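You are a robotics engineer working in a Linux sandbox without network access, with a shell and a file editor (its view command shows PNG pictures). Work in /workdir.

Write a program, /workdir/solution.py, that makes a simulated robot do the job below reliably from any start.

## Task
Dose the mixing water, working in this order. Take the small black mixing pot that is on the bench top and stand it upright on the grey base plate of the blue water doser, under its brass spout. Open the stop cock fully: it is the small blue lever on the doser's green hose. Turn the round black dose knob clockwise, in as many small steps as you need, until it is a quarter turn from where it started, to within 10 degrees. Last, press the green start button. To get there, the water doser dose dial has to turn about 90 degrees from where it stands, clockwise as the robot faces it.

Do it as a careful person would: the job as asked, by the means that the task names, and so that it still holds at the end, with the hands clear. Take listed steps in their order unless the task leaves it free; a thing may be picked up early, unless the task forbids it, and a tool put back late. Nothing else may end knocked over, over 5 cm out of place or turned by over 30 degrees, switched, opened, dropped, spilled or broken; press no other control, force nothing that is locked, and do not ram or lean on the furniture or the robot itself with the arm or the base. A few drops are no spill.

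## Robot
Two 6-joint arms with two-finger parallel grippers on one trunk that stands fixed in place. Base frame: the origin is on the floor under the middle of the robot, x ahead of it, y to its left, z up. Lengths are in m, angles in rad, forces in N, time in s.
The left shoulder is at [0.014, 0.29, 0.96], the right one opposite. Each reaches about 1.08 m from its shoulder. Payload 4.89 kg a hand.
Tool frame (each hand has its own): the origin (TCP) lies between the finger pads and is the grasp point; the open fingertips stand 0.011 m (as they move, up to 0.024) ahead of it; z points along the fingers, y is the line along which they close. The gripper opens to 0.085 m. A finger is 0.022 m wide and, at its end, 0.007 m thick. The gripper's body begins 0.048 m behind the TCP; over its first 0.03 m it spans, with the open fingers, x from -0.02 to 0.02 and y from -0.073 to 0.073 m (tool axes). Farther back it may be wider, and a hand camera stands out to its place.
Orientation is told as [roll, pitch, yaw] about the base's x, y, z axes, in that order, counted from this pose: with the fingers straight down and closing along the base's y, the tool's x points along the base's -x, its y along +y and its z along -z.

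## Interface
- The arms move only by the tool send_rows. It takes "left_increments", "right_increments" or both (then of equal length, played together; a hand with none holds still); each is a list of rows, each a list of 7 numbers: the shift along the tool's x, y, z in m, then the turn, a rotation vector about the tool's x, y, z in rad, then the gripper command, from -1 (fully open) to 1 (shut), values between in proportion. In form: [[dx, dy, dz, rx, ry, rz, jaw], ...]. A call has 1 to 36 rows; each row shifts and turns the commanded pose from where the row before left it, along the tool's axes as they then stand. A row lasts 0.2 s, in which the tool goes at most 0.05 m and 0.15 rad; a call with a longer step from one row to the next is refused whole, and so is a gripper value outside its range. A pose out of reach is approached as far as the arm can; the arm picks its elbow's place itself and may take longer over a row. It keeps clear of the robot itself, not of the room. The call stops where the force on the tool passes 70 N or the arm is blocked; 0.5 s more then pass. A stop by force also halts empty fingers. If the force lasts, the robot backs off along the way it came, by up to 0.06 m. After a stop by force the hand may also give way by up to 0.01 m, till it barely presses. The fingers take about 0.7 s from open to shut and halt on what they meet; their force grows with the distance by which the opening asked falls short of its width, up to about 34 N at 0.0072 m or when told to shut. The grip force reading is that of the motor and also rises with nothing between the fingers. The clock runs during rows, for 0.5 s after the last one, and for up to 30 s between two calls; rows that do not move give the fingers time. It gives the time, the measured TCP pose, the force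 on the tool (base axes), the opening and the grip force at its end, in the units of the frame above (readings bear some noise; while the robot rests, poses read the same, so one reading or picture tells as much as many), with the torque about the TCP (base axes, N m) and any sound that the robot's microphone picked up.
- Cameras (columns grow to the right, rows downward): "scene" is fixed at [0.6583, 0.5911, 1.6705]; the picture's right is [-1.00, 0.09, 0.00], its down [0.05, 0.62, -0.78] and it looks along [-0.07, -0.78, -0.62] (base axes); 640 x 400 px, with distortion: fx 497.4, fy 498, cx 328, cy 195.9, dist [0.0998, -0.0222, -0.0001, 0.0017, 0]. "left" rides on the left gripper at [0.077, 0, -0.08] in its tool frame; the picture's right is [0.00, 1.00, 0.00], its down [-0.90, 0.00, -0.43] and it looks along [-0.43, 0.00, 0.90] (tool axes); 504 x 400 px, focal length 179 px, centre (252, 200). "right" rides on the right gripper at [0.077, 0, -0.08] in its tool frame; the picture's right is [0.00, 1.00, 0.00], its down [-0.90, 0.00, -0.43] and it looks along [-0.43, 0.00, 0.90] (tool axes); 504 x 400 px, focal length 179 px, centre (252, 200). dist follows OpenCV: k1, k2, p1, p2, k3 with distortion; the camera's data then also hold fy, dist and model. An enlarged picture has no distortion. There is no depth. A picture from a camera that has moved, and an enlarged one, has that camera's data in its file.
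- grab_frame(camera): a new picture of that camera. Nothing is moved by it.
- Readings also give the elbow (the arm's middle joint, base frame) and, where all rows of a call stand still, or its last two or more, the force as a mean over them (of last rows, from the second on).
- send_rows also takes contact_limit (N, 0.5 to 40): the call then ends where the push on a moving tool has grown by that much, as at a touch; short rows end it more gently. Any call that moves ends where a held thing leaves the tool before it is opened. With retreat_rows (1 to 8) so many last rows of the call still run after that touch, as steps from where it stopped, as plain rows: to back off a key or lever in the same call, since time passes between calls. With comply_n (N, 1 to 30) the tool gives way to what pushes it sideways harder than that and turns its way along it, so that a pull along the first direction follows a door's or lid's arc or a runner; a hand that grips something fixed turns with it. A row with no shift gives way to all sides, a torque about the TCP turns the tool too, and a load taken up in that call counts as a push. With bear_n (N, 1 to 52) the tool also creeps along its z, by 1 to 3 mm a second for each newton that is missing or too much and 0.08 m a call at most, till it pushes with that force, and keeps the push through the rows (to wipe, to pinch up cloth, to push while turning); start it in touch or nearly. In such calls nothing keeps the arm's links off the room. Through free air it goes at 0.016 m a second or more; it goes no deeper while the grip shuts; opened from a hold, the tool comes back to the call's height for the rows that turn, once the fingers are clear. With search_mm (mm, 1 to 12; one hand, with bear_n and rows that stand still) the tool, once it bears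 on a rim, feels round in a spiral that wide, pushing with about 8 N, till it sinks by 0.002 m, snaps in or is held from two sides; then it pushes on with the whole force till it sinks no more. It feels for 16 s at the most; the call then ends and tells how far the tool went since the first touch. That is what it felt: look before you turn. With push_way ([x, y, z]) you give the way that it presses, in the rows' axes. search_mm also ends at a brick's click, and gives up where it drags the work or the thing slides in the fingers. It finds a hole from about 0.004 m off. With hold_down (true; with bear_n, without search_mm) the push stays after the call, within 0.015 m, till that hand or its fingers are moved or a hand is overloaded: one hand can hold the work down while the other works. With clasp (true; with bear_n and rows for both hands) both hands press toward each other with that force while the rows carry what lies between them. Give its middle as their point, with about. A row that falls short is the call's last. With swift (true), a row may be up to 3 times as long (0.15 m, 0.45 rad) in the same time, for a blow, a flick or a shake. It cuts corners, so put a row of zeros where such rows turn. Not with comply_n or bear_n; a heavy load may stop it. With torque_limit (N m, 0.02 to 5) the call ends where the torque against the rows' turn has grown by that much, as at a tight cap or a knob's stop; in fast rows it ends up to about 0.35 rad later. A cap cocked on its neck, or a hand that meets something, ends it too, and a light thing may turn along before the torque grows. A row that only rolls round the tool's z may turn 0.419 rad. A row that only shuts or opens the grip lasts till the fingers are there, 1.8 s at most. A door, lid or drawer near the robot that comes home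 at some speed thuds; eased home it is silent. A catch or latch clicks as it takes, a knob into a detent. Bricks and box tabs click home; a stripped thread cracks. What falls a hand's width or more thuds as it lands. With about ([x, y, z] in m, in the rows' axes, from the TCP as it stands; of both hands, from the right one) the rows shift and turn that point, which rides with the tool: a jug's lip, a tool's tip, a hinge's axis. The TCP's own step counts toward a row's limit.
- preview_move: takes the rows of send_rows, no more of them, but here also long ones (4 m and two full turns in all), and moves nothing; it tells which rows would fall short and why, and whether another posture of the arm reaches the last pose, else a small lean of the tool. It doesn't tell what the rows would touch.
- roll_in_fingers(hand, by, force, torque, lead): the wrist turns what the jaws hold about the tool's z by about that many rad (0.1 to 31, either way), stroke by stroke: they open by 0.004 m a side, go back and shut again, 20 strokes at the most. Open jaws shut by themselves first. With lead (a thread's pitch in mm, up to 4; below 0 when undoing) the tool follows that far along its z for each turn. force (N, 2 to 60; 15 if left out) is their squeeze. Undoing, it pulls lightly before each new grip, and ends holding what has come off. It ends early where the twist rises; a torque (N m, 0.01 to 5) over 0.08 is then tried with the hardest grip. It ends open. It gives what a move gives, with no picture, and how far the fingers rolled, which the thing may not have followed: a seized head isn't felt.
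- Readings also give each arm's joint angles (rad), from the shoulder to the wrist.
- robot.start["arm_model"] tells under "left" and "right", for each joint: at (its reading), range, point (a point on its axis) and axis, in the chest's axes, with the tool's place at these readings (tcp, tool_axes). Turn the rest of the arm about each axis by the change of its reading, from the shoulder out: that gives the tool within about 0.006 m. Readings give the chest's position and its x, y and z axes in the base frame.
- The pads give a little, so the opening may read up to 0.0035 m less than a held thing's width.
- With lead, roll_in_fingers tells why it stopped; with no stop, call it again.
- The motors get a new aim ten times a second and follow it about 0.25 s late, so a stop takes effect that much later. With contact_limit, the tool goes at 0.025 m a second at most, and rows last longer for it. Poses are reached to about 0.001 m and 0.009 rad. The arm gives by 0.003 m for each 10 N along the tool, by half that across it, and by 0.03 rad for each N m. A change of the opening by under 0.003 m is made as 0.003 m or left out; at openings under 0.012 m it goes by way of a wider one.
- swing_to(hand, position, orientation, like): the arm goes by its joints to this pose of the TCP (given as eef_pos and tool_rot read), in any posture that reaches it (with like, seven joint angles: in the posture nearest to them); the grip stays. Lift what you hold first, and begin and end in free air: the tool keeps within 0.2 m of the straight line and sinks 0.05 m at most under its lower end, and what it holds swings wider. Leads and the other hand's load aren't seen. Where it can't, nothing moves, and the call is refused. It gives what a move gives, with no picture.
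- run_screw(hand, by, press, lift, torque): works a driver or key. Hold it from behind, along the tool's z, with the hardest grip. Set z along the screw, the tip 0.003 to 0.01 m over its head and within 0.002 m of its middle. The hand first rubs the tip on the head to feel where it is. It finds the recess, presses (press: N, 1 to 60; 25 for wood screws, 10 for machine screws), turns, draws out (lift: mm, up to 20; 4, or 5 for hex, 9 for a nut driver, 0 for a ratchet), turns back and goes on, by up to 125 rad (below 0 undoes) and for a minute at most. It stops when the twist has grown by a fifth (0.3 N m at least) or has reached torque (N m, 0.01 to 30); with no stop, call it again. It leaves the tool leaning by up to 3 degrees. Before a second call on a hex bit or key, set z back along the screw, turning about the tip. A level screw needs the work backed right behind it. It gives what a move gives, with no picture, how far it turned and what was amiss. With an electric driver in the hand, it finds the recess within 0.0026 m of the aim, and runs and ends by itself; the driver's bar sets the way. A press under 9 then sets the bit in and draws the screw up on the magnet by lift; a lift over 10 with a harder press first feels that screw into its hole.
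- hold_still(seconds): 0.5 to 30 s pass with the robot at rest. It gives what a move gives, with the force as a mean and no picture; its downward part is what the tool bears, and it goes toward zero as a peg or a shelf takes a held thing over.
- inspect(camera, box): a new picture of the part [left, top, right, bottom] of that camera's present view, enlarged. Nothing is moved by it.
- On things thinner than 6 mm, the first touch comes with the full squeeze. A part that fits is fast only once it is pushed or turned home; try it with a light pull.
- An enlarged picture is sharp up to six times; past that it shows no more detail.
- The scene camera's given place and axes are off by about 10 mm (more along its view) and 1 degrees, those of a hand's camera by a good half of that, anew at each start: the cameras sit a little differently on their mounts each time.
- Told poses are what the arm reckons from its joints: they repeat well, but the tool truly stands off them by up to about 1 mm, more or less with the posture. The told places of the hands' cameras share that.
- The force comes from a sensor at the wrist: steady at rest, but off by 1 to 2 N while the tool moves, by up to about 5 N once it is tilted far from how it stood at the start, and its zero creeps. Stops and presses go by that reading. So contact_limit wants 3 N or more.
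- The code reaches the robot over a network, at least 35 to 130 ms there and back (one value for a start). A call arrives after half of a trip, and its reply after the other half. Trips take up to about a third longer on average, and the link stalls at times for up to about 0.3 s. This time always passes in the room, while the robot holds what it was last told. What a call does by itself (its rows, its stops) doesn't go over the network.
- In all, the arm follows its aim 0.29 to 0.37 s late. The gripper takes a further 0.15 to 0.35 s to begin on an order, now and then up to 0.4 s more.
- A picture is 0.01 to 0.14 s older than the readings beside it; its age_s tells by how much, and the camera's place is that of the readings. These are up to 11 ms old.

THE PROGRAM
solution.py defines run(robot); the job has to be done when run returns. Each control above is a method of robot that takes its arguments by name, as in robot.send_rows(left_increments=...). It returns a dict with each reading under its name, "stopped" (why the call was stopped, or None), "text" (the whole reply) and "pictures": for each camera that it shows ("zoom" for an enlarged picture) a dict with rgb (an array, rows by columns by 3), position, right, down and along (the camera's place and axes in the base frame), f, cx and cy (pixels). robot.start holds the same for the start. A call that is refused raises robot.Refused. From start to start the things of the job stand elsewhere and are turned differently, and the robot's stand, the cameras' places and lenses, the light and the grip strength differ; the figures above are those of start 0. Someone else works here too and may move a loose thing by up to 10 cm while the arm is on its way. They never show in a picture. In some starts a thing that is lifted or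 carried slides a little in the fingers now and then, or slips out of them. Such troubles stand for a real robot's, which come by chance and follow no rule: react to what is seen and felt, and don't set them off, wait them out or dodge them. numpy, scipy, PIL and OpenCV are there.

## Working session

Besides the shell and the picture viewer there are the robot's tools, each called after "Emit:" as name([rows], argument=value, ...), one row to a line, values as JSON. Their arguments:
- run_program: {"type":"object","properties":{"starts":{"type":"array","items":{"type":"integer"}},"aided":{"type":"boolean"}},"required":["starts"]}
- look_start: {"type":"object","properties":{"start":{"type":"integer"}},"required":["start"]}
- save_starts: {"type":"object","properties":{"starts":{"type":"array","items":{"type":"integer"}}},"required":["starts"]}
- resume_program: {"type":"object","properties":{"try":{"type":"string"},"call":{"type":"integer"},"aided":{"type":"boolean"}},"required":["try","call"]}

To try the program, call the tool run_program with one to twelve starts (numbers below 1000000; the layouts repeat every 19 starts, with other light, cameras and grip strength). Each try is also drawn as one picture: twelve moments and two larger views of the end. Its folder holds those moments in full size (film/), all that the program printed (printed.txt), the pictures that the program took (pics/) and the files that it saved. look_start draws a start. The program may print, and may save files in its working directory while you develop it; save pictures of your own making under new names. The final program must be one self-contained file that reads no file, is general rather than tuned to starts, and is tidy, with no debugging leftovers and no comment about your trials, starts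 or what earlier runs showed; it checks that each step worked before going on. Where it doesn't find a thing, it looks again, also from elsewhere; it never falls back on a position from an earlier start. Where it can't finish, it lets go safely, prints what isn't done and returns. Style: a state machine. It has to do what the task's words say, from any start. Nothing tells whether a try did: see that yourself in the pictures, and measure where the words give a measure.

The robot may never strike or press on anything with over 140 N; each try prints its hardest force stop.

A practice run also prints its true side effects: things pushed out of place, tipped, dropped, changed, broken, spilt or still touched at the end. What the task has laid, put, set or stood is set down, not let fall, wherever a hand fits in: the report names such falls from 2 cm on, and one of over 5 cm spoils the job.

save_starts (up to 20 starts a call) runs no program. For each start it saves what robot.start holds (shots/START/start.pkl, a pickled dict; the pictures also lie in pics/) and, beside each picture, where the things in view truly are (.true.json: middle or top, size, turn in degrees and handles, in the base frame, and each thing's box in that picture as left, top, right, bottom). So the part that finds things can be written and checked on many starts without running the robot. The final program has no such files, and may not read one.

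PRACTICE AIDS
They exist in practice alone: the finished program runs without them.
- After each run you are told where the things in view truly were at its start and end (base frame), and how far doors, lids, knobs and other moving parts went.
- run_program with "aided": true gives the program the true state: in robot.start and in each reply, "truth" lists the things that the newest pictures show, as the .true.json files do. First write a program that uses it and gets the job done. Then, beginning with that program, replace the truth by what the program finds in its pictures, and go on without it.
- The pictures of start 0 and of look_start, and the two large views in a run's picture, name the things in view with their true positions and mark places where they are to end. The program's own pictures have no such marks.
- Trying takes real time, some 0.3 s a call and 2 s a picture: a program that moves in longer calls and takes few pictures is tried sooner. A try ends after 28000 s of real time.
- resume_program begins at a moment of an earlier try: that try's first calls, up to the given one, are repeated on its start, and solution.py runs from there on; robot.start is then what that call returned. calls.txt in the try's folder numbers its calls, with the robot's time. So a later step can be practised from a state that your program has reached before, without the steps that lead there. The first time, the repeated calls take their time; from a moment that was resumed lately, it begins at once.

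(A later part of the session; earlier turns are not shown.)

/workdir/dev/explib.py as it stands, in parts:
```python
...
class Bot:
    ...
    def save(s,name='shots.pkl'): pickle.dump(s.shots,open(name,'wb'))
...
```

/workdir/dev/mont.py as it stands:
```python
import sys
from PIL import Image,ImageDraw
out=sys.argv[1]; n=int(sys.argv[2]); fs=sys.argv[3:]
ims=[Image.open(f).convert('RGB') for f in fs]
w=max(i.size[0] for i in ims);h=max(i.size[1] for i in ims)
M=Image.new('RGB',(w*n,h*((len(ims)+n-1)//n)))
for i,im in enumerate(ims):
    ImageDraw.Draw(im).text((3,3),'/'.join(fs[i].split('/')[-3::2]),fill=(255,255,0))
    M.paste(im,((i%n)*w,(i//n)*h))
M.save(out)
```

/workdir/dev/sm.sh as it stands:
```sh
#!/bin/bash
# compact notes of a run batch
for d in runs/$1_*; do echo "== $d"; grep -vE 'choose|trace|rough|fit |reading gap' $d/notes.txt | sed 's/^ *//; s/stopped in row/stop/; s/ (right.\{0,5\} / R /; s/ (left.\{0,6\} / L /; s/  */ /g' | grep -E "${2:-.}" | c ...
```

Emit:
run_program(starts=[12,31,50,34,53,30,32,27,21,23,100,101])

```text
start 12: the program ran to its end; ended at 211 s after 120 calls; force stops 0; side effects: none; picture: runs/011_start12/film.png
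truly, at the start (base frame, m): mixing pot middle [0.451, -0.783, 0.915], turned 86.0 degrees; doser stand top [0.622, -0.481, 0.872], turned 135.0 degrees; water doser stop cock middle [0.797, -0.374, 1.09], turned to 0.0 degrees (shut 0.0, open 90.0); water doser dose dial middle [0.64, -0.402, 1.2], turned to 0.0 degrees (shut 0.0, open 120.0); water doser start button middle [0.577, -0.47, 1.17], slid to -0.0 (shut 0.0, open 0.005); water doser stop button middle [0.538, -0.509, 1.17], slid to -0.0 (shut 0.0, open 0.005); water doser motor valve middle [0.679, -0.537, 1.277], turned to 0.0 degrees (shut 0.0, open 90.0)
truly, at the end (base frame, m): mixing pot middle [0.623, -0.481, 0.927], turned 110.0 degrees; water doser stop cock middle [0.776, -0.394, 1.061], turned to 90.0 degrees (shut 0.0, open 90.0); water doser dose dial middle [0.64, -0.402, 1.2], turned to 90.3 degrees (shut 0.0, open 120.0); water doser start button middle [0.577, -0.47, 1.17], slid to -0.0 (shut 0.0, open 0.005); water doser stop button middle [0.538, -0.509, 1.17], slid to -0.0 (shut 0.0, open 0.005); water doser motor valve middle [0.679, -0.537, 1.277], turned to -0.0 degrees (shut 0.0, open 90.0); plaster mixer head middle [0.267, -0.903, 1.302], slid to 0.0 (shut 0.0, open 0.155)
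truly, parts that move: water doser stop cock turns from 0 (shut) to 90 (open) degrees: 0 at the start, 0 to 90 on the way, 90 at the end; water doser dose dial turns from 0 (shut) to 120 (open) degrees: 0 at the start, 0 to 90.3 on the way, 90.3 at the end; water doser start button slides from 0 (shut) to 5 (open) mm: -0 at the start, -0 to 4.6 on the way, -0 at the end; water doser stop button slides from 0 (shut) to 5 (open) mm: -0 at the start, -0 to -0 on the way, -0 at the end; water doser motor valve turns from 0 (shut) to 90 (open) degrees: 0 at the start, 0 to 89.5 on the way, -0 at the end; plaster mixer speed dial turns from 0 (shut) to 90 (open) degrees: 0 at the start, 0 to 0 on the way, 0 at the end; plaster mixer paddle turns from 0 (shut) to 360 (open) degrees: 0 at the start, 0 to 0 on the way, 0 at the end; plaster mixer head slides from 0 (shut) to 155 (open) mm: 0 at the start, 0 to 0 on the way, 0 at the end
The water is dosed.

start 31: the program ran to its end; ended at 205 s after 117 calls; force stops 0; side effects: none; picture: runs/011_start31/film.png
truly, at the start (base frame, m): mixing pot middle [0.451, -0.783, 0.915], turned 86.0 degrees; doser stand top [0.622, -0.481, 0.872], turned 135.0 degrees; water doser stop cock middle [0.797, -0.374, 1.09], turned to 0.0 degrees (shut 0.0, open 90.0); water doser dose dial middle [0.64, -0.402, 1.2], turned to 0.0 degrees (shut 0.0, open 120.0); water doser start button middle [0.577, -0.47, 1.17], slid to -0.0 (shut 0.0, open 0.005); plaster mixer head middle [0.267, -0.903, 1.302], slid to 0.0 (shut 0.0, open 0.155); plaster mixer paddle middle [0.233, -0.87, 1.104], turned to 0.0 degrees (shut 0.0, open 360.0); plaster mixer speed dial middle [0.353, -0.858, 1.01], turned to 0.0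 degrees (shut 0.0, open 90.0); water doser stop button middle [0.538, -0.509, 1.17], slid to -0.0 (shut 0.0, open 0.005); plaster mixer switch middle [0.222, -0.989, 1.01], turned to 0.0 degrees (shut 0.0, open 90.0)
truly, at the end (base frame, m): mixing pot middle [0.618, -0.481, 0.927], turned 131.0 degrees; doser stand top [0.622, -0.481, 0.872], turned 135.0 degrees; water doser stop cock middle [0.776, -0.394, 1.061], turned to 90.0 degrees (shut 0.0, open 90.0); water doser dose dial middle [0.64, -0.402, 1.2], turned to 89.6 degrees (shut 0.0, open 120.0); water doser start button middle [0.577, -0.47, 1.17], slid to -0.0 (shut 0.0, open 0.005); water doser stop button middle [0.538, -0.509, 1.17], slid to -0.0 (shut 0.0, open 0.005); water doser motor valve middle [0.679, -0.537, 1.277], turned to -0.0 degrees (shut 0.0, open 90.0); plaster mixer head middle [0.267, -0.903, 1.302], slid to 0.0 (shut 0.0, open 0.155)
truly, parts that move: water doser stop cock turns from 0 (shut) to 90 (open) degrees: 0 at the start, 0 to 90 on the way, 90 at the end; water doser dose dial turns from 0 (shut) to 120 (open) degrees: 0 at the start, 0 to 89.6 on the way, 89.6 at the end; water doser start button slides from 0 (shut) to 5 (open) mm: -0 at the start, -0 to 4.6 on the way, -0 at the end; plaster mixer head slides from 0 (shut) to 155 (open) mm: 0 at the start, 0 to 0 on the way, 0 at the end; plaster mixer paddle turns from 0 (shut) to 360 (open) degrees: 0 at the start, 0 to 0 on the way, 0 at the end; plaster mixer speed dial turns from 0 (shut) to 90 (open) degrees: 0 at the start, 0 to 0 on the way, 0 at the end; water doser stop button slides from 0 (shut) to 5 (open) mm: -0 at the start, -0 to -0 on the way, -0 at the end; plaster mixer switch turns from 0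 (shut) to 90 (open) degrees: 0 at the start, 0 to 0 on the way, 0 at the end
The water is dosed.

start 50: the program ran to its end; ended at 199 s after 113 calls; force stops 0; side effects: none; picture: runs/011_start50/film.png
truly, at the start (base frame, m): mixing pot middle [0.451, -0.783, 0.915], turned 86.0 degrees; doser stand top [0.622, -0.481, 0.872], turned 135.0 degrees; water doser stop cock middle [0.797, -0.374, 1.09], turned to 0.0 degrees (shut 0.0, open 90.0); water doser dose dial middle [0.64, -0.402, 1.2], turned to 0.0 degrees (shut 0.0, open 120.0); water doser start button middle [0.577, -0.47, 1.17], slid to -0.0 (shut 0.0, open 0.005); water doser stop button middle [0.538, -0.509, 1.17], slid to -0.0 (shut 0.0, open 0.005); water doser motor valve middle [0.679, -0.537, 1.277], turned to 0.0 degrees (shut 0.0, open 90.0)
truly, at the end (base frame, m): mixing pot middle [0.618, -0.482, 0.927], turned 131.0 degrees; doser stand top [0.622, -0.481, 0.872], turned 135.0 degrees; water doser stop cock middle [0.776, -0.394, 1.061], turned to 90.0 degrees (shut 0.0, open 90.0); water doser dose dial middle [0.64, -0.402, 1.2], turned to 89.7 degrees (shut 0.0, open 120.0); water doser start button middle [0.577, -0.47, 1.17], slid to -0.0 (shut 0.0, open 0.005); water doser stop button middle [0.538, -0.509, 1.17], slid to -0.0 (shut 0.0, open 0.005); water doser motor valve middle [0.679, -0.537, 1.277], turned to -0.0 degrees (shut 0.0, open 90.0); plaster mixer head middle [0.267, -0.903, 1.302], slid to 0.0 (shut 0.0, open 0.155)
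truly, parts that move: water doser stop cock turns from 0 (shut) to 90 (open) degrees: 0 at the start, 0 to 90 on the way, 90 at the end; water doser dose dial turns from 0 (shut) to 120 (open) degrees: 0 at the start, 0 to 89.7 on the way, 89.7 at the end; water doser start button slides from 0 (shut) to 5 (open) mm: -0 at the start, -0 to 4.5 on the way, -0 at the end; water doser stop button slides from 0 (shut) to 5 (open) mm: -0 at the start, -0 to -0 on the way, -0 at the end; water doser motor valve turns from 0 (shut) to 90 (open) degrees: 0 at the start, 0 to 89.5 on the way, -0 at the end; plaster mixer speed dial turns from 0 (shut) to 90 (open) degrees: 0 at the start, 0 to 0 on the way, 0 at the end; plaster mixer paddle turns from 0 (shut) to 360 (open) degrees: 0 at the start, 0 to 0 on the way, 0 at the end; plaster mixer head slides from 0 (shut) to 155 (open) mm: 0 at the start, 0 to 0 on the way, 0 at the end
The water is dosed.

start 34: the program ran to its end; ended at 202 s after 114 calls; force stops 0; side effects: none; picture: runs/011_start34/film.png
truly, at the start (base frame, m): mixing pot middle [0.966, -0.345, 0.915], turned 84.0 degrees; doser stand top [0.78, 0.0, 0.872], turned 180.0 degrees; water doser stop cock middle [0.828, 0.198, 1.09], turned to 0.0 degrees (shut 0.0, open 90.0); water doser dose dial middle [0.737, 0.068, 1.2], turned to 0.0 degrees (shut 0.0, open 120.0); water doser start button middle [0.74, -0.025, 1.17], slid to -0.0 (shut 0.0, open 0.005); water doser stop button middle [0.74, -0.08, 1.17], slid to -0.0 (shut 0.0, open 0.005)
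truly, at the end (base frame, m): mixing pot middle [0.783, 0.003, 0.927], turned 133.0 degrees; doser stand top [0.78, 0.0, 0.872], turned 180.0 degrees; water doser stop cock middle [0.828, 0.17, 1.061], turned to 90.0 degrees (shut 0.0, open 90.0); water doser dose dial middle [0.737, 0.068, 1.2], turned to 89.9 degrees (shut 0.0, open 120.0); water doser start button middle [0.74, -0.025, 1.17], slid to -0.0 (shut 0.0, open 0.005)
truly, parts that move: water doser stop cock turns from 0 (shut) to 90 (open) degrees: 0 at the start, 0 to 90 on the way, 90 at the end; water doser dose dial turns from 0 (shut) to 120 (open) degrees: 0 at the start, 0 to 89.9 on the way, 89.9 at the end; water doser start button slides from 0 (shut) to 5 (open) mm: -0 at the start, -0 to 4.5 on the way, -0 at the end; water doser stop button slides from 0 (shut) to 5 (open) mm: -0 at the start, -0 to -0 on the way, -0 at the end; water doser motor valve turns from 0 (shut) to 90 (open) degrees: 0 at the start, 0 to 89.5 on the way, -0 at the end; plaster mixer paddle turns from 0 (shut) to 360 (open) degrees: 0 at the start, 0 to 0 on the way, 0 at the end; plaster mixer head slides from 0 (shut) to 155 (open) mm: 0 at the start, 0 to 0 on the way, 0 at the end; plaster mixer speed dial turns from 0 (shut) to 90 (open) degrees: 0 at the start, 0 to 0 on the way, 0 at the end
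The water is dosed.

start 53: the program ran to its end; ended at 195 s after 110 calls; force stops 0; side effects: none; picture: runs/011_start53/film.png
truly, at the start (base frame, m): mixing pot middle [0.966, -0.345, 0.915], turned 84.0 degrees; doser stand top [0.78, 0.0, 0.872], turned 180.0 degrees; water doser stop cock middle [0.828, 0.198, 1.09], turned to 0.0 degrees (shut 0.0, open 90.0); water doser dose dial middle [0.737, 0.068, 1.2], turned to 0.0 degrees (shut 0.0, open 120.0); water doser start button middle [0.74, -0.025, 1.17], slid to -0.0 (shut 0.0, open 0.005); plaster mixer head middle [0.827, -0.55, 1.302], slid to 0.0 (shut 0.0, open 0.155)
truly, at the end (base frame, m): mixing pot middle [0.778, -0.004, 0.927], turned 129.0 degrees; doser stand top [0.78, 0.0, 0.872], turned 180.0 degrees; water doser stop cock middle [0.828, 0.17, 1.061], turned to 90.0 degrees (shut 0.0, open 90.0); water doser dose dial middle [0.737, 0.068, 1.2], turned to 89.3 degrees (shut 0.0, open 120.0); water doser start button middle [0.74, -0.025, 1.17], slid to -0.0 (shut 0.0, open 0.005)
truly, parts that move: water doser stop cock turns from 0 (shut) to 90 (open) degrees: 0 at the start, 0 to 90 on the way, 90 at the end; water doser dose dial turns from 0 (shut) to 120 (open) degrees: 0 at the start, 0 to 89.3 on the way, 89.3 at the end; water doser start button slides from 0 (shut) to 5 (open) mm: -0 at the start, -0 to 4.4 on the way, -0 at the end; plaster mixer head slides from 0 (shut) to 155 (open) mm: 0 at the start, 0 to 0 on the way, 0 at the end; water doser stop button slides from 0 (shut) to 5 (open) mm: -0 at the start, -0 to -0 on the way, -0 at the end; water doser motor valve turns from 0 (shut) to 90 (open) degrees: 0 at the start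, 0 to 89.5 on the way, -0 at the end; plaster mixer paddle turns from 0 (shut) to 360 (open) degrees: 0 at the start, 0 to 0 on the way, 0 at the end; plaster mixer speed dial turns from 0 (shut) to 90 (open) degrees: 0 at the start, 0 to 0 on the way, 0 at the end
The water is dosed.

start 30: the program ran to its end; ended at 188 s after 110 calls; force stops 0; side effects: none; picture: runs/011_start30/film.png
truly, at the start (base frame, m): mixing pot middle [0.54, -0.7, 0.915], turned -31.0 degrees; doser stand top [0.693, -0.481, 0.872], turned 135.0 degrees; water doser stop cock middle [0.867, -0.374, 1.09], turned to 0.0 degrees (shut 0.0, open 90.0); water doser dose dial middle [0.711, -0.402, 1.2], turned to 0.0 degrees (shut 0.0, open 120.0); water doser start button middle [0.647, -0.47, 1.17], slid to -0.0 (shut 0.0, open 0.005); water doser stop button middle [0.608, -0.509, 1.17], slid to -0.0 (shut 0.0, open 0.005); water doser motor valve middle [0.75, -0.537, 1.277], turned to 0.0 degrees (shut 0.0, open 90.0)
truly, at the end (base frame, m): mixing pot middle [0.694, -0.483, 0.927], turned -80.0 degrees; water doser stop cock middle [0.847, -0.394, 1.061], turned to 90.0 degrees (shut 0.0, open 90.0); water doser dose dial middle [0.711, -0.402, 1.2], turned to 89.0 degrees (shut 0.0, open 120.0); water doser start button middle [0.647, -0.47, 1.17], slid to -0.0 (shut 0.0, open 0.005); water doser stop button middle [0.608, -0.509, 1.17], slid to -0.0 (shut 0.0, open 0.005); plaster mixer head middle [0.338, -0.903, 1.302], slid to 0.0 (shut 0.0, open 0.155); water doser motor valve middle [0.75, -0.537, 1.277], turned to -0.0 degrees (shut 0.0, open 90.0)
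truly, parts that move: water doser stop cock turns from 0 (shut) to 90 (open) degrees: 0 at the start, 0 to 90 on the way, 90 at the end; water doser dose dial turns from 0 (shut) to 120 (open) degrees: 0 at the start, 0 to 89 on the way, 89 at the end; water doser start button slides from 0 (shut) to 5 (open) mm: -0 at the start, -0 to 4.5 on the way, -0 at the end; water doser stop button slides from 0 (shut) to 5 (open) mm: -0 at the start, -0 to -0 on the way, -0 at the end; water doser motor valve turns from 0 (shut) to 90 (open) degrees: 0 at the start, 0 to 89.5 on the way, -0 at the end; plaster mixer speed dial turns from 0 (shut) to 90 (open) degrees: 0 at the start, 0 to 0 on the way, 0 at the end; plaster mixer paddle turns from 0 (shut) to 360 (open) degrees: 0 at the start, 0 to 0 on the way, 0 at the end; plaster mixer head slides from 0 (shut) to 155 (open) mm: 0 at the start, 0 to 0 on the way, 0 at the end
The water is dosed.

start 32: the program ran to its end; ended at 190 s after 109 calls; force stops 0; side effects: none; picture: runs/011_start32/film.png
truly, at the start (base frame, m): mixing pot middle [0.382, -0.569, 0.915], turned 166.0 degrees; doser stand top [0.658, -0.516, 0.872], turned 135.0 degrees; water doser stop cock middle [0.832, -0.409, 1.09], turned to 0.0 degrees (shut 0.0, open 90.0); water doser dose dial middle [0.675, -0.438, 1.2], turned to 0.0 degrees (shut 0.0, open 120.0); water doser start button middle [0.612, -0.506, 1.17], slid to -0.0 (shut 0.0, open 0.005); water doser stop button middle [0.573, -0.545, 1.17], slid to -0.0 (shut 0.0, open 0.005)
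truly, at the end (base frame, m): mixing pot middle [0.658, -0.517, 0.927], turned -170.0 degrees; water doser stop cock middle [0.812, -0.43, 1.061], turned to 90.0 degrees (shut 0.0, open 90.0); water doser dose dial middle [0.675, -0.438, 1.2], turned to 89.6 degrees (shut 0.0, open 120.0); water doser start button middle [0.612, -0.506, 1.17], slid to -0.0 (shut 0.0, open 0.005); water doser stop button middle [0.573, -0.545, 1.17], slid to -0.0 (shut 0.0, open 0.005); water doser motor valve middle [0.714, -0.573, 1.277], turned to -0.0 degrees (shut 0.0, open 90.0)
truly, parts that move: water doser stop cock turns from 0 (shut) to 90 (open) degrees: 0 at the start, 0 to 90 on the way, 90 at the end; water doser dose dial turns from 0 (shut) to 120 (open) degrees: 0 at the start, 0 to 89.6 on the way, 89.6 at the end; water doser start button slides from 0 (shut) to 5 (open) mm: -0 at the start, -0 to 4.5 on the way, -0 at the end; water doser stop button slides from 0 (shut) to 5 (open) mm: -0 at the start, -0 to -0 on the way, -0 at the end; water doser motor valve turns from 0 (shut) to 90 (open) degrees: 0 at the start, 0 to 89.5 on the way, -0 at the end; plaster mixer speed dial turns from 0 (shut) to 90 (open) degrees: 0 at the start, 0 to 0 on the way, 0 at the end; plaster mixer paddle turns from 0 (shut) to 360 (open) degrees: 0 at the start, 0 to 0 on the way, 0 at the end
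The water is dosed.

start 27: the program ran to its end; ended at 200 s after 112 calls; force stops 0; side effects: none; picture: runs/011_start27/film.png
truly, at the start (base frame, m): mixing pot middle [0.827, -0.305, 0.915], turned -6.0 degrees; doser stand top [0.93, 0.05, 0.872], turned 180.0 degrees; water doser stop cock middle [0.978, 0.248, 1.09], turned to 0.0 degrees (shut 0.0, open 90.0); water doser dose dial middle [0.887, 0.118, 1.2], turned to 0.0 degrees (shut 0.0, open 120.0); water doser start button middle [0.89, 0.025, 1.17], slid to -0.0 (shut 0.0, open 0.005)
truly, at the end (base frame, m): mixing pot middle [0.932, 0.049, 0.927], turned 19.0 degrees; water doser stop cock middle [0.978, 0.22, 1.061], turned to 90.0 degrees (shut 0.0, open 90.0); water doser dose dial middle [0.887, 0.118, 1.2], turned to 90.2 degrees (shut 0.0, open 120.0); water doser start button middle [0.89, 0.025, 1.17], slid to -0.0 (shut 0.0, open 0.005)
truly, parts that move: water doser stop cock turns from 0 (shut) to 90 (open) degrees: 0 at the start, 0 to 90 on the way, 90 at the end; water doser dose dial turns from 0 (shut) to 120 (open) degrees: 0 at the start, 0 to 90.2 on the way, 90.2 at the end; water doser start button slides from 0 (shut) to 5 (open) mm: -0 at the start, -0 to 4.4 on the way, -0 at the end; water doser stop button slides from 0 (shut) to 5 (open) mm: -0 at the start, -0 to -0 on the way, -0 at the end; water doser motor valve turns from 0 (shut) to 90 (open) degrees: 0 at the start, 0 to 89.5 on the way, -0 at the end; plaster mixer paddle turns from 0 (shut) to 360 (open) degrees: 0 at the start, 0 to 0 on the way, 0 at the end; plaster mixer head slides from 0 (shut) to 155 (open) mm: 0 at the start, 0 to 0 on the way, 0 at the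 end; plaster mixer speed dial turns from 0 (shut) to 90 (open) degrees: 0 at the start, 0 to 0 on the way, 0 at the end
The water is dosed.

start 21: the program ran to its end; ended at 191 s after 110 calls; force stops 0; side effects: none; picture: runs/011_start21/film.png
truly, at the start (base frame, m): mixing pot middle [0.774, -0.259, 0.915], turned -35.0 degrees; doser stand top [0.78, 0.05, 0.872], turned 180.0 degrees; water doser stop cock middle [0.828, 0.248, 1.09], turned to 0.0 degrees (shut 0.0, open 90.0); water doser dose dial middle [0.737, 0.118, 1.2], turned to 0.0 degrees (shut 0.0, open 120.0); water doser start button middle [0.74, 0.025, 1.17], slid to -0.0 (shut 0.0, open 0.005); water doser stop button middle [0.74, -0.03, 1.17], slid to -0.0 (shut 0.0, open 0.005)
truly, at the end (base frame, m): mixing pot middle [0.78, 0.051, 0.927], turned 15.0 degrees; water doser stop cock middle [0.828, 0.22, 1.061], turned to 90.0 degrees (shut 0.0, open 90.0); water doser dose dial middle [0.737, 0.118, 1.2], turned to 89.4 degrees (shut 0.0, open 120.0); water doser start button middle [0.74, 0.025, 1.17], slid to -0.0 (shut 0.0, open 0.005)
truly, parts that move: water doser stop cock turns from 0 (shut) to 90 (open) degrees: 0 at the start, 0 to 90 on the way, 90 at the end; water doser dose dial turns from 0 (shut) to 120 (open) degrees: 0 at the start, 0 to 89.4 on the way, 89.4 at the end; water doser start button slides from 0 (shut) to 5 (open) mm: -0 at the start, -0 to 4.6 on the way, -0 at the end; water doser stop button slides from 0 (shut) to 5 (open) mm: -0 at the start, -0 to -0 on the way, -0 at the end; water doser motor valve turns from 0 (shut) to 90 (open) degrees: 0 at the start, 0 to 89.5 on the way, -0 at the end; plaster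 mixer paddle turns from 0 (shut) to 360 (open) degrees: 0 at the start, 0 to 0 on the way, 0 at the end; plaster mixer head slides from 0 (shut) to 155 (open) mm: 0 at the start, 0 to 0 on the way, 0 at the end; plaster mixer speed dial turns from 0 (shut) to 90 (open) degrees: 0 at the start, 0 to 0 on the way, 0 at the end
The water is dosed.

start 23: the program ran to its end; ended at 202 s after 122 calls; force stops 0; side effects: none; picture: runs/011_start23/film.png
truly, at the start (base frame, m): mixing pot middle [0.771, -0.144, 0.915], turned 125.0 degrees; doser stand top [0.78, 0.1, 0.872], turned -180.0 degrees; water doser stop cock middle [0.828, 0.299, 1.09], turned to 0.0 degrees (shut 0.0, open 90.0); water doser dose dial middle [0.737, 0.168, 1.2], turned to 0.0 degrees (shut 0.0, open 120.0); water doser start button middle [0.74, 0.075, 1.17], slid to -0.0 (shut 0.0, open 0.005); water doser stop button middle [0.74, 0.02, 1.17], slid to -0.0 (shut 0.0, open 0.005)
truly, at the end (base frame, m): mixing pot middle [0.78, 0.101, 0.927], turned 150.0 degrees; water doser stop cock middle [0.828, 0.27, 1.061], turned to 90.0 degrees (shut 0.0, open 90.0); water doser dose dial middle [0.737, 0.168, 1.2], turned to 90.3 degrees (shut 0.0, open 120.0); water doser start button middle [0.74, 0.075, 1.17], slid to -0.0 (shut 0.0, open 0.005)
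truly, parts that move: water doser stop cock turns from 0 (shut) to 90 (open) degrees: 0 at the start, 0 to 90 on the way, 90 at the end; water doser dose dial turns from 0 (shut) to 120 (open) degrees: 0 at the start, 0 to 90.3 on the way, 90.3 at the end; water doser start button slides from 0 (shut) to 5 (open) mm: -0 at the start, -0 to 4.5 on the way, -0 at the end; water doser stop button slides from 0 (shut) to 5 (open) mm: -0 at the start, -0 to -0 on the way, -0 at the end; water doser motor valve turns from 0 (shut) to 90 (open) degrees: 0 at the start, 0 to 89.5 on the way, -0 at the end; plaster mixer paddle turns from 0 (shut) to 360 (open) degrees: 0 at the start, 0 to 0 on the way, 0 at the end; plaster mixer head slides from 0 (shut) to 155 (open) mm: 0 at the start, 0 to 0 on the way, 0 at the end; plaster mixer speed dial turns from 0 (shut) to 90 (open) degrees: 0 at the start, 0 to 0 on the way, 0 at the end
The water is dosed.

start 100: the program ran to its end; ended at 220 s after 137 calls; force stops 0; side effects: none; picture: runs/011_start100/film.png
truly, at the start (base frame, m): mixing pot middle [0.765, -0.246, 0.915], turned -84.0 degrees; doser stand top [0.83, 0.1, 0.872], turned 180.0 degrees; water doser stop cock middle [0.878, 0.298, 1.09], turned to 0.0 degrees (shut 0.0, open 90.0); water doser dose dial middle [0.787, 0.168, 1.2], turned to 0.0 degrees (shut 0.0, open 120.0); water doser start button middle [0.79, 0.075, 1.17], slid to -0.0 (shut 0.0, open 0.005)
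truly, at the end (base frame, m): mixing pot middle [0.832, 0.101, 0.927], turned -56.0 degrees; water doser stop cock middle [0.878, 0.27, 1.061], turned to 90.0 degrees (shut 0.0, open 90.0); water doser dose dial middle [0.787, 0.168, 1.2], turned to 90.7 degrees (shut 0.0, open 120.0); water doser start button middle [0.79, 0.075, 1.17], slid to -0.0 (shut 0.0, open 0.005)
truly, parts that move: water doser stop cock turns from 0 (shut) to 90 (open) degrees: 0 at the start, 0 to 90 on the way, 90 at the end; water doser dose dial turns from 0 (shut) to 120 (open) degrees: 0 at the start, 0 to 90.7 on the way, 90.7 at the end; water doser start button slides from 0 (shut) to 5 (open) mm: -0 at the start, -0 to 4.6 on the way, -0 at the end; water doser stop button slides from 0 (shut) to 5 (open) mm: -0 at the start, -0 to -0 on the way, -0 at the end; water doser motor valve turns from 0 (shut) to 90 (open) degrees: 0 at the start, 0 to 89.5 on the way, -0 at the end; plaster mixer paddle turns from 0 (shut) to 360 (open) degrees: 0 at the start, 0 to 0 on the way, 0 at the end; plaster mixer head slides from 0 (shut) to 155 (open) mm: 0 at the start, 0 to 0 on the way, 0 at the end; plaster mixer speed dial turns from 0 (shut) to 90 (open) degrees: 0 at the start, 0 to 0 on the way, 0 at the end
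The water is dosed.

start 101: the program ran to its end; ended at 186 s after 112 calls; force stops 0; side effects: none; picture: runs/011_start101/film.png
truly, at the start (base frame, m): mixing pot middle [0.68, -0.235, 0.915], turned -36.0 degrees; doser stand top [0.83, 0.05, 0.872], turned 180.0 degrees; water doser stop cock middle [0.878, 0.248, 1.09], turned to 0.0 degrees (shut 0.0, open 90.0); water doser dose dial middle [0.787, 0.118, 1.2], turned to 0.0 degrees (shut 0.0, open 120.0); water doser start button middle [0.79, 0.025, 1.17], slid to -0.0 (shut 0.0, open 0.005); water doser stop button middle [0.79, -0.03, 1.17], slid to -0.0 (shut 0.0, open 0.005)
truly, at the end (base frame, m): mixing pot middle [0.832, 0.048, 0.927], turned -12.0 degrees; water doser stop cock middle [0.878, 0.22, 1.061], turned to 90.0 degrees (shut 0.0, open 90.0); water doser dose dial middle [0.787, 0.118, 1.2], turned to 90.1 degrees (shut 0.0, open 120.0); water doser start button middle [0.79, 0.025, 1.17], slid to -0.0 (shut 0.0, open 0.005)
truly, parts that move: water doser stop cock turns from 0 (shut) to 90 (open) degrees: 0 at the start, 0 to 90 on the way, 90 at the end; water doser dose dial turns from 0 (shut) to 120 (open) degrees: 0 at the start, 0 to 90.1 on the way, 90.1 at the end; water doser start button slides from 0 (shut) to 5 (open) mm: -0 at the start, -0 to 4.5 on the way, -0 at the end; water doser stop button slides from 0 (shut) to 5 (open) mm: -0 at the start, -0 to -0 on the way, -0 at the end; water doser motor valve turns from 0 (shut) to 90 (open) degrees: 0 at the start, 0 to 89.5 on the way, -0 at the end; plaster mixer paddle turns from 0 (shut) to 360 (open) degrees: 0 at the start, 0 to 0 on the way, 0 at the end; plaster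 mixer head slides from 0 (shut) to 155 (open) mm: 0 at the start, 0 to 0 on the way, 0 at the end; plaster mixer speed dial turns from 0 (shut) to 90 (open) degrees: 0 at the start, 0 to 0 on the way, 0 at the end
The water is dosed.
```

```bash
cd /workdir; for d in runs/011_*; do echo -n "$d: "; grep -E 'gripped 0.00|carry' $d/notes.txt | awk '{printf "%s ", ($1=="gripped"?$2:$4)}'; grep 'set down' $d/notes.txt | sed 's/.*\[\([^[]*\)\]$/\1/' | tr '\n' ' '; grep -c 'pot lost' $d/notes.txt; done; grep -h choose runs/011_*/notes.txt | awk '{print $4}' | sort -n | head -8 | tr '\n' ' '; grep -h trace runs/01[01]_*/notes.txt | awk '{print $2}' | sort -n | uniq -c | tr '\n' ';' | tr -s ' '; dev/sm.sh 011 'pot|lost' | sed -n '/start100/,/start101/p'
```

```text
runs/011_start100: 0.0057 0.0057 0.0051 0.0087 0.0063 0.0063 0.0063 0.0063  0.0003 -0.0002  0.0166 -0.0005  0.0008 -0.0002 0
runs/011_start101: 0.0048 0.0048 0.0039 0.0039 -0.0005  0.0002  0.0156 0
runs/011_start12: 0.0084 0.0084 0.0084 0.0084  0.0014  0.0001 -0.0019 0
runs/011_start21: 0.0077 0.0077 0.0077 0.0077 -0.0004  0.0007 -0.0008 0
runs/011_start23: 0.0064 0.0064 0.0064 0.0064 -0.001   0.0008  0.0002 1
runs/011_start27: 0.0061 0.0061 0.0061 0.0061  0.0004 -0.0007 -0.0002 0
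runs/011_start30: 0.0076 0.0076 0.0076 0.0076 -0.0001 -0.0012 -0.0004 0
runs/011_start31: 0.0076 0.0076 0.0076 0.0076 -0.0005  0.0007 -0.0007 0
runs/011_start32: 0.0077 0.0077 0.0077 0.0077 -0.0006  0.0006  0.0002 0
runs/011_start34: 0.0071 0.0055 0.0055 0.0055 0.001  0.0011 0.0039 0
runs/011_start50: 0.0076 0.0076 0.0076 0.0076  0.0005  0.0004 -0.0017 0
runs/011_start53: 0.0067 0.0067 0.0067 0.0067 -0.0002 -0.0004  0.0003 0
0.0081 0.0089 0.0089 0.0089 0.0089 0.0089 0.0089 0.0111  6 0; 1 41; 3 42; 1 43; 5 44; 13 45; 12 46; 12 47; 13 48; 5 49; 10 50; 6 51; 15 52; 23 53; 25 54; 5 55; 2 56;== runs/011_start100
pot [-0.0669 -0.3463 -0.0117] tilt 0.639
pot close 0.08 [-0.0683 -0.3455 -0.0114] tilt 0.4993
pot close 0.058 [-0.0682 -0.3451 -0.0121] tilt 0.3912
pot close 0.0 [-0.068 -0.3451 -0.0129] tilt 0.3626
pot [-0.0232 -0.0262 0.0008] tilt 0.592
pot [-0.0213 -0.0268 0.0008] tilt 0.5722
pot close 0.08 [-0.0227 -0.0254 0.0005] tilt 0.3607
pot close 0.058 [-0.0229 -0.0249 -0.0002] tilt 0.4443
pot close 0.0 [-0.0225 -0.0251 -0.0007] tilt 0.3857
pot [-0.0014 -0.0002 0.0001] tilt 0.5164
pot [0.0004 0.0007 0.0004] tilt 0.1524
== runs/011_start101
```

```bash
cd /workdir; P=runs/011_start100/pics; F=$(ls $P/*_right.png | sed -n 7,11p); python3 dev/mont.py /tmp/m.png 3 $F $(ls runs/011_start101/pics/*_right.png | sed -n 10p); python3 -c "
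from PIL import Image
im=Image.open('/tmp/m.png'); im.resize((1134,600)).save('/workdir/dev/m.png')"; grep -E 'carry|set down' runs/011_start100/notes.txt | head -4
```

```text
    carry True None 0.0057 [0.0, 1.5, -1.5] [-0.09, 0.01, -0.14] 48.3
    carry True None 0.0051 [-0.7, -4.0, 0.2] [-0.38, 0.22, -0.24] 55.8
    carry True None 0.0087 [-1.1, -0.8, 3.9] [-0.45, -0.16, -0.19] 63.2
    set down stopped in row 3 (right hand 0.0084 [-0.1, 0.0, 3.3] [ 0.0003 -0.0002  0.0166]
```

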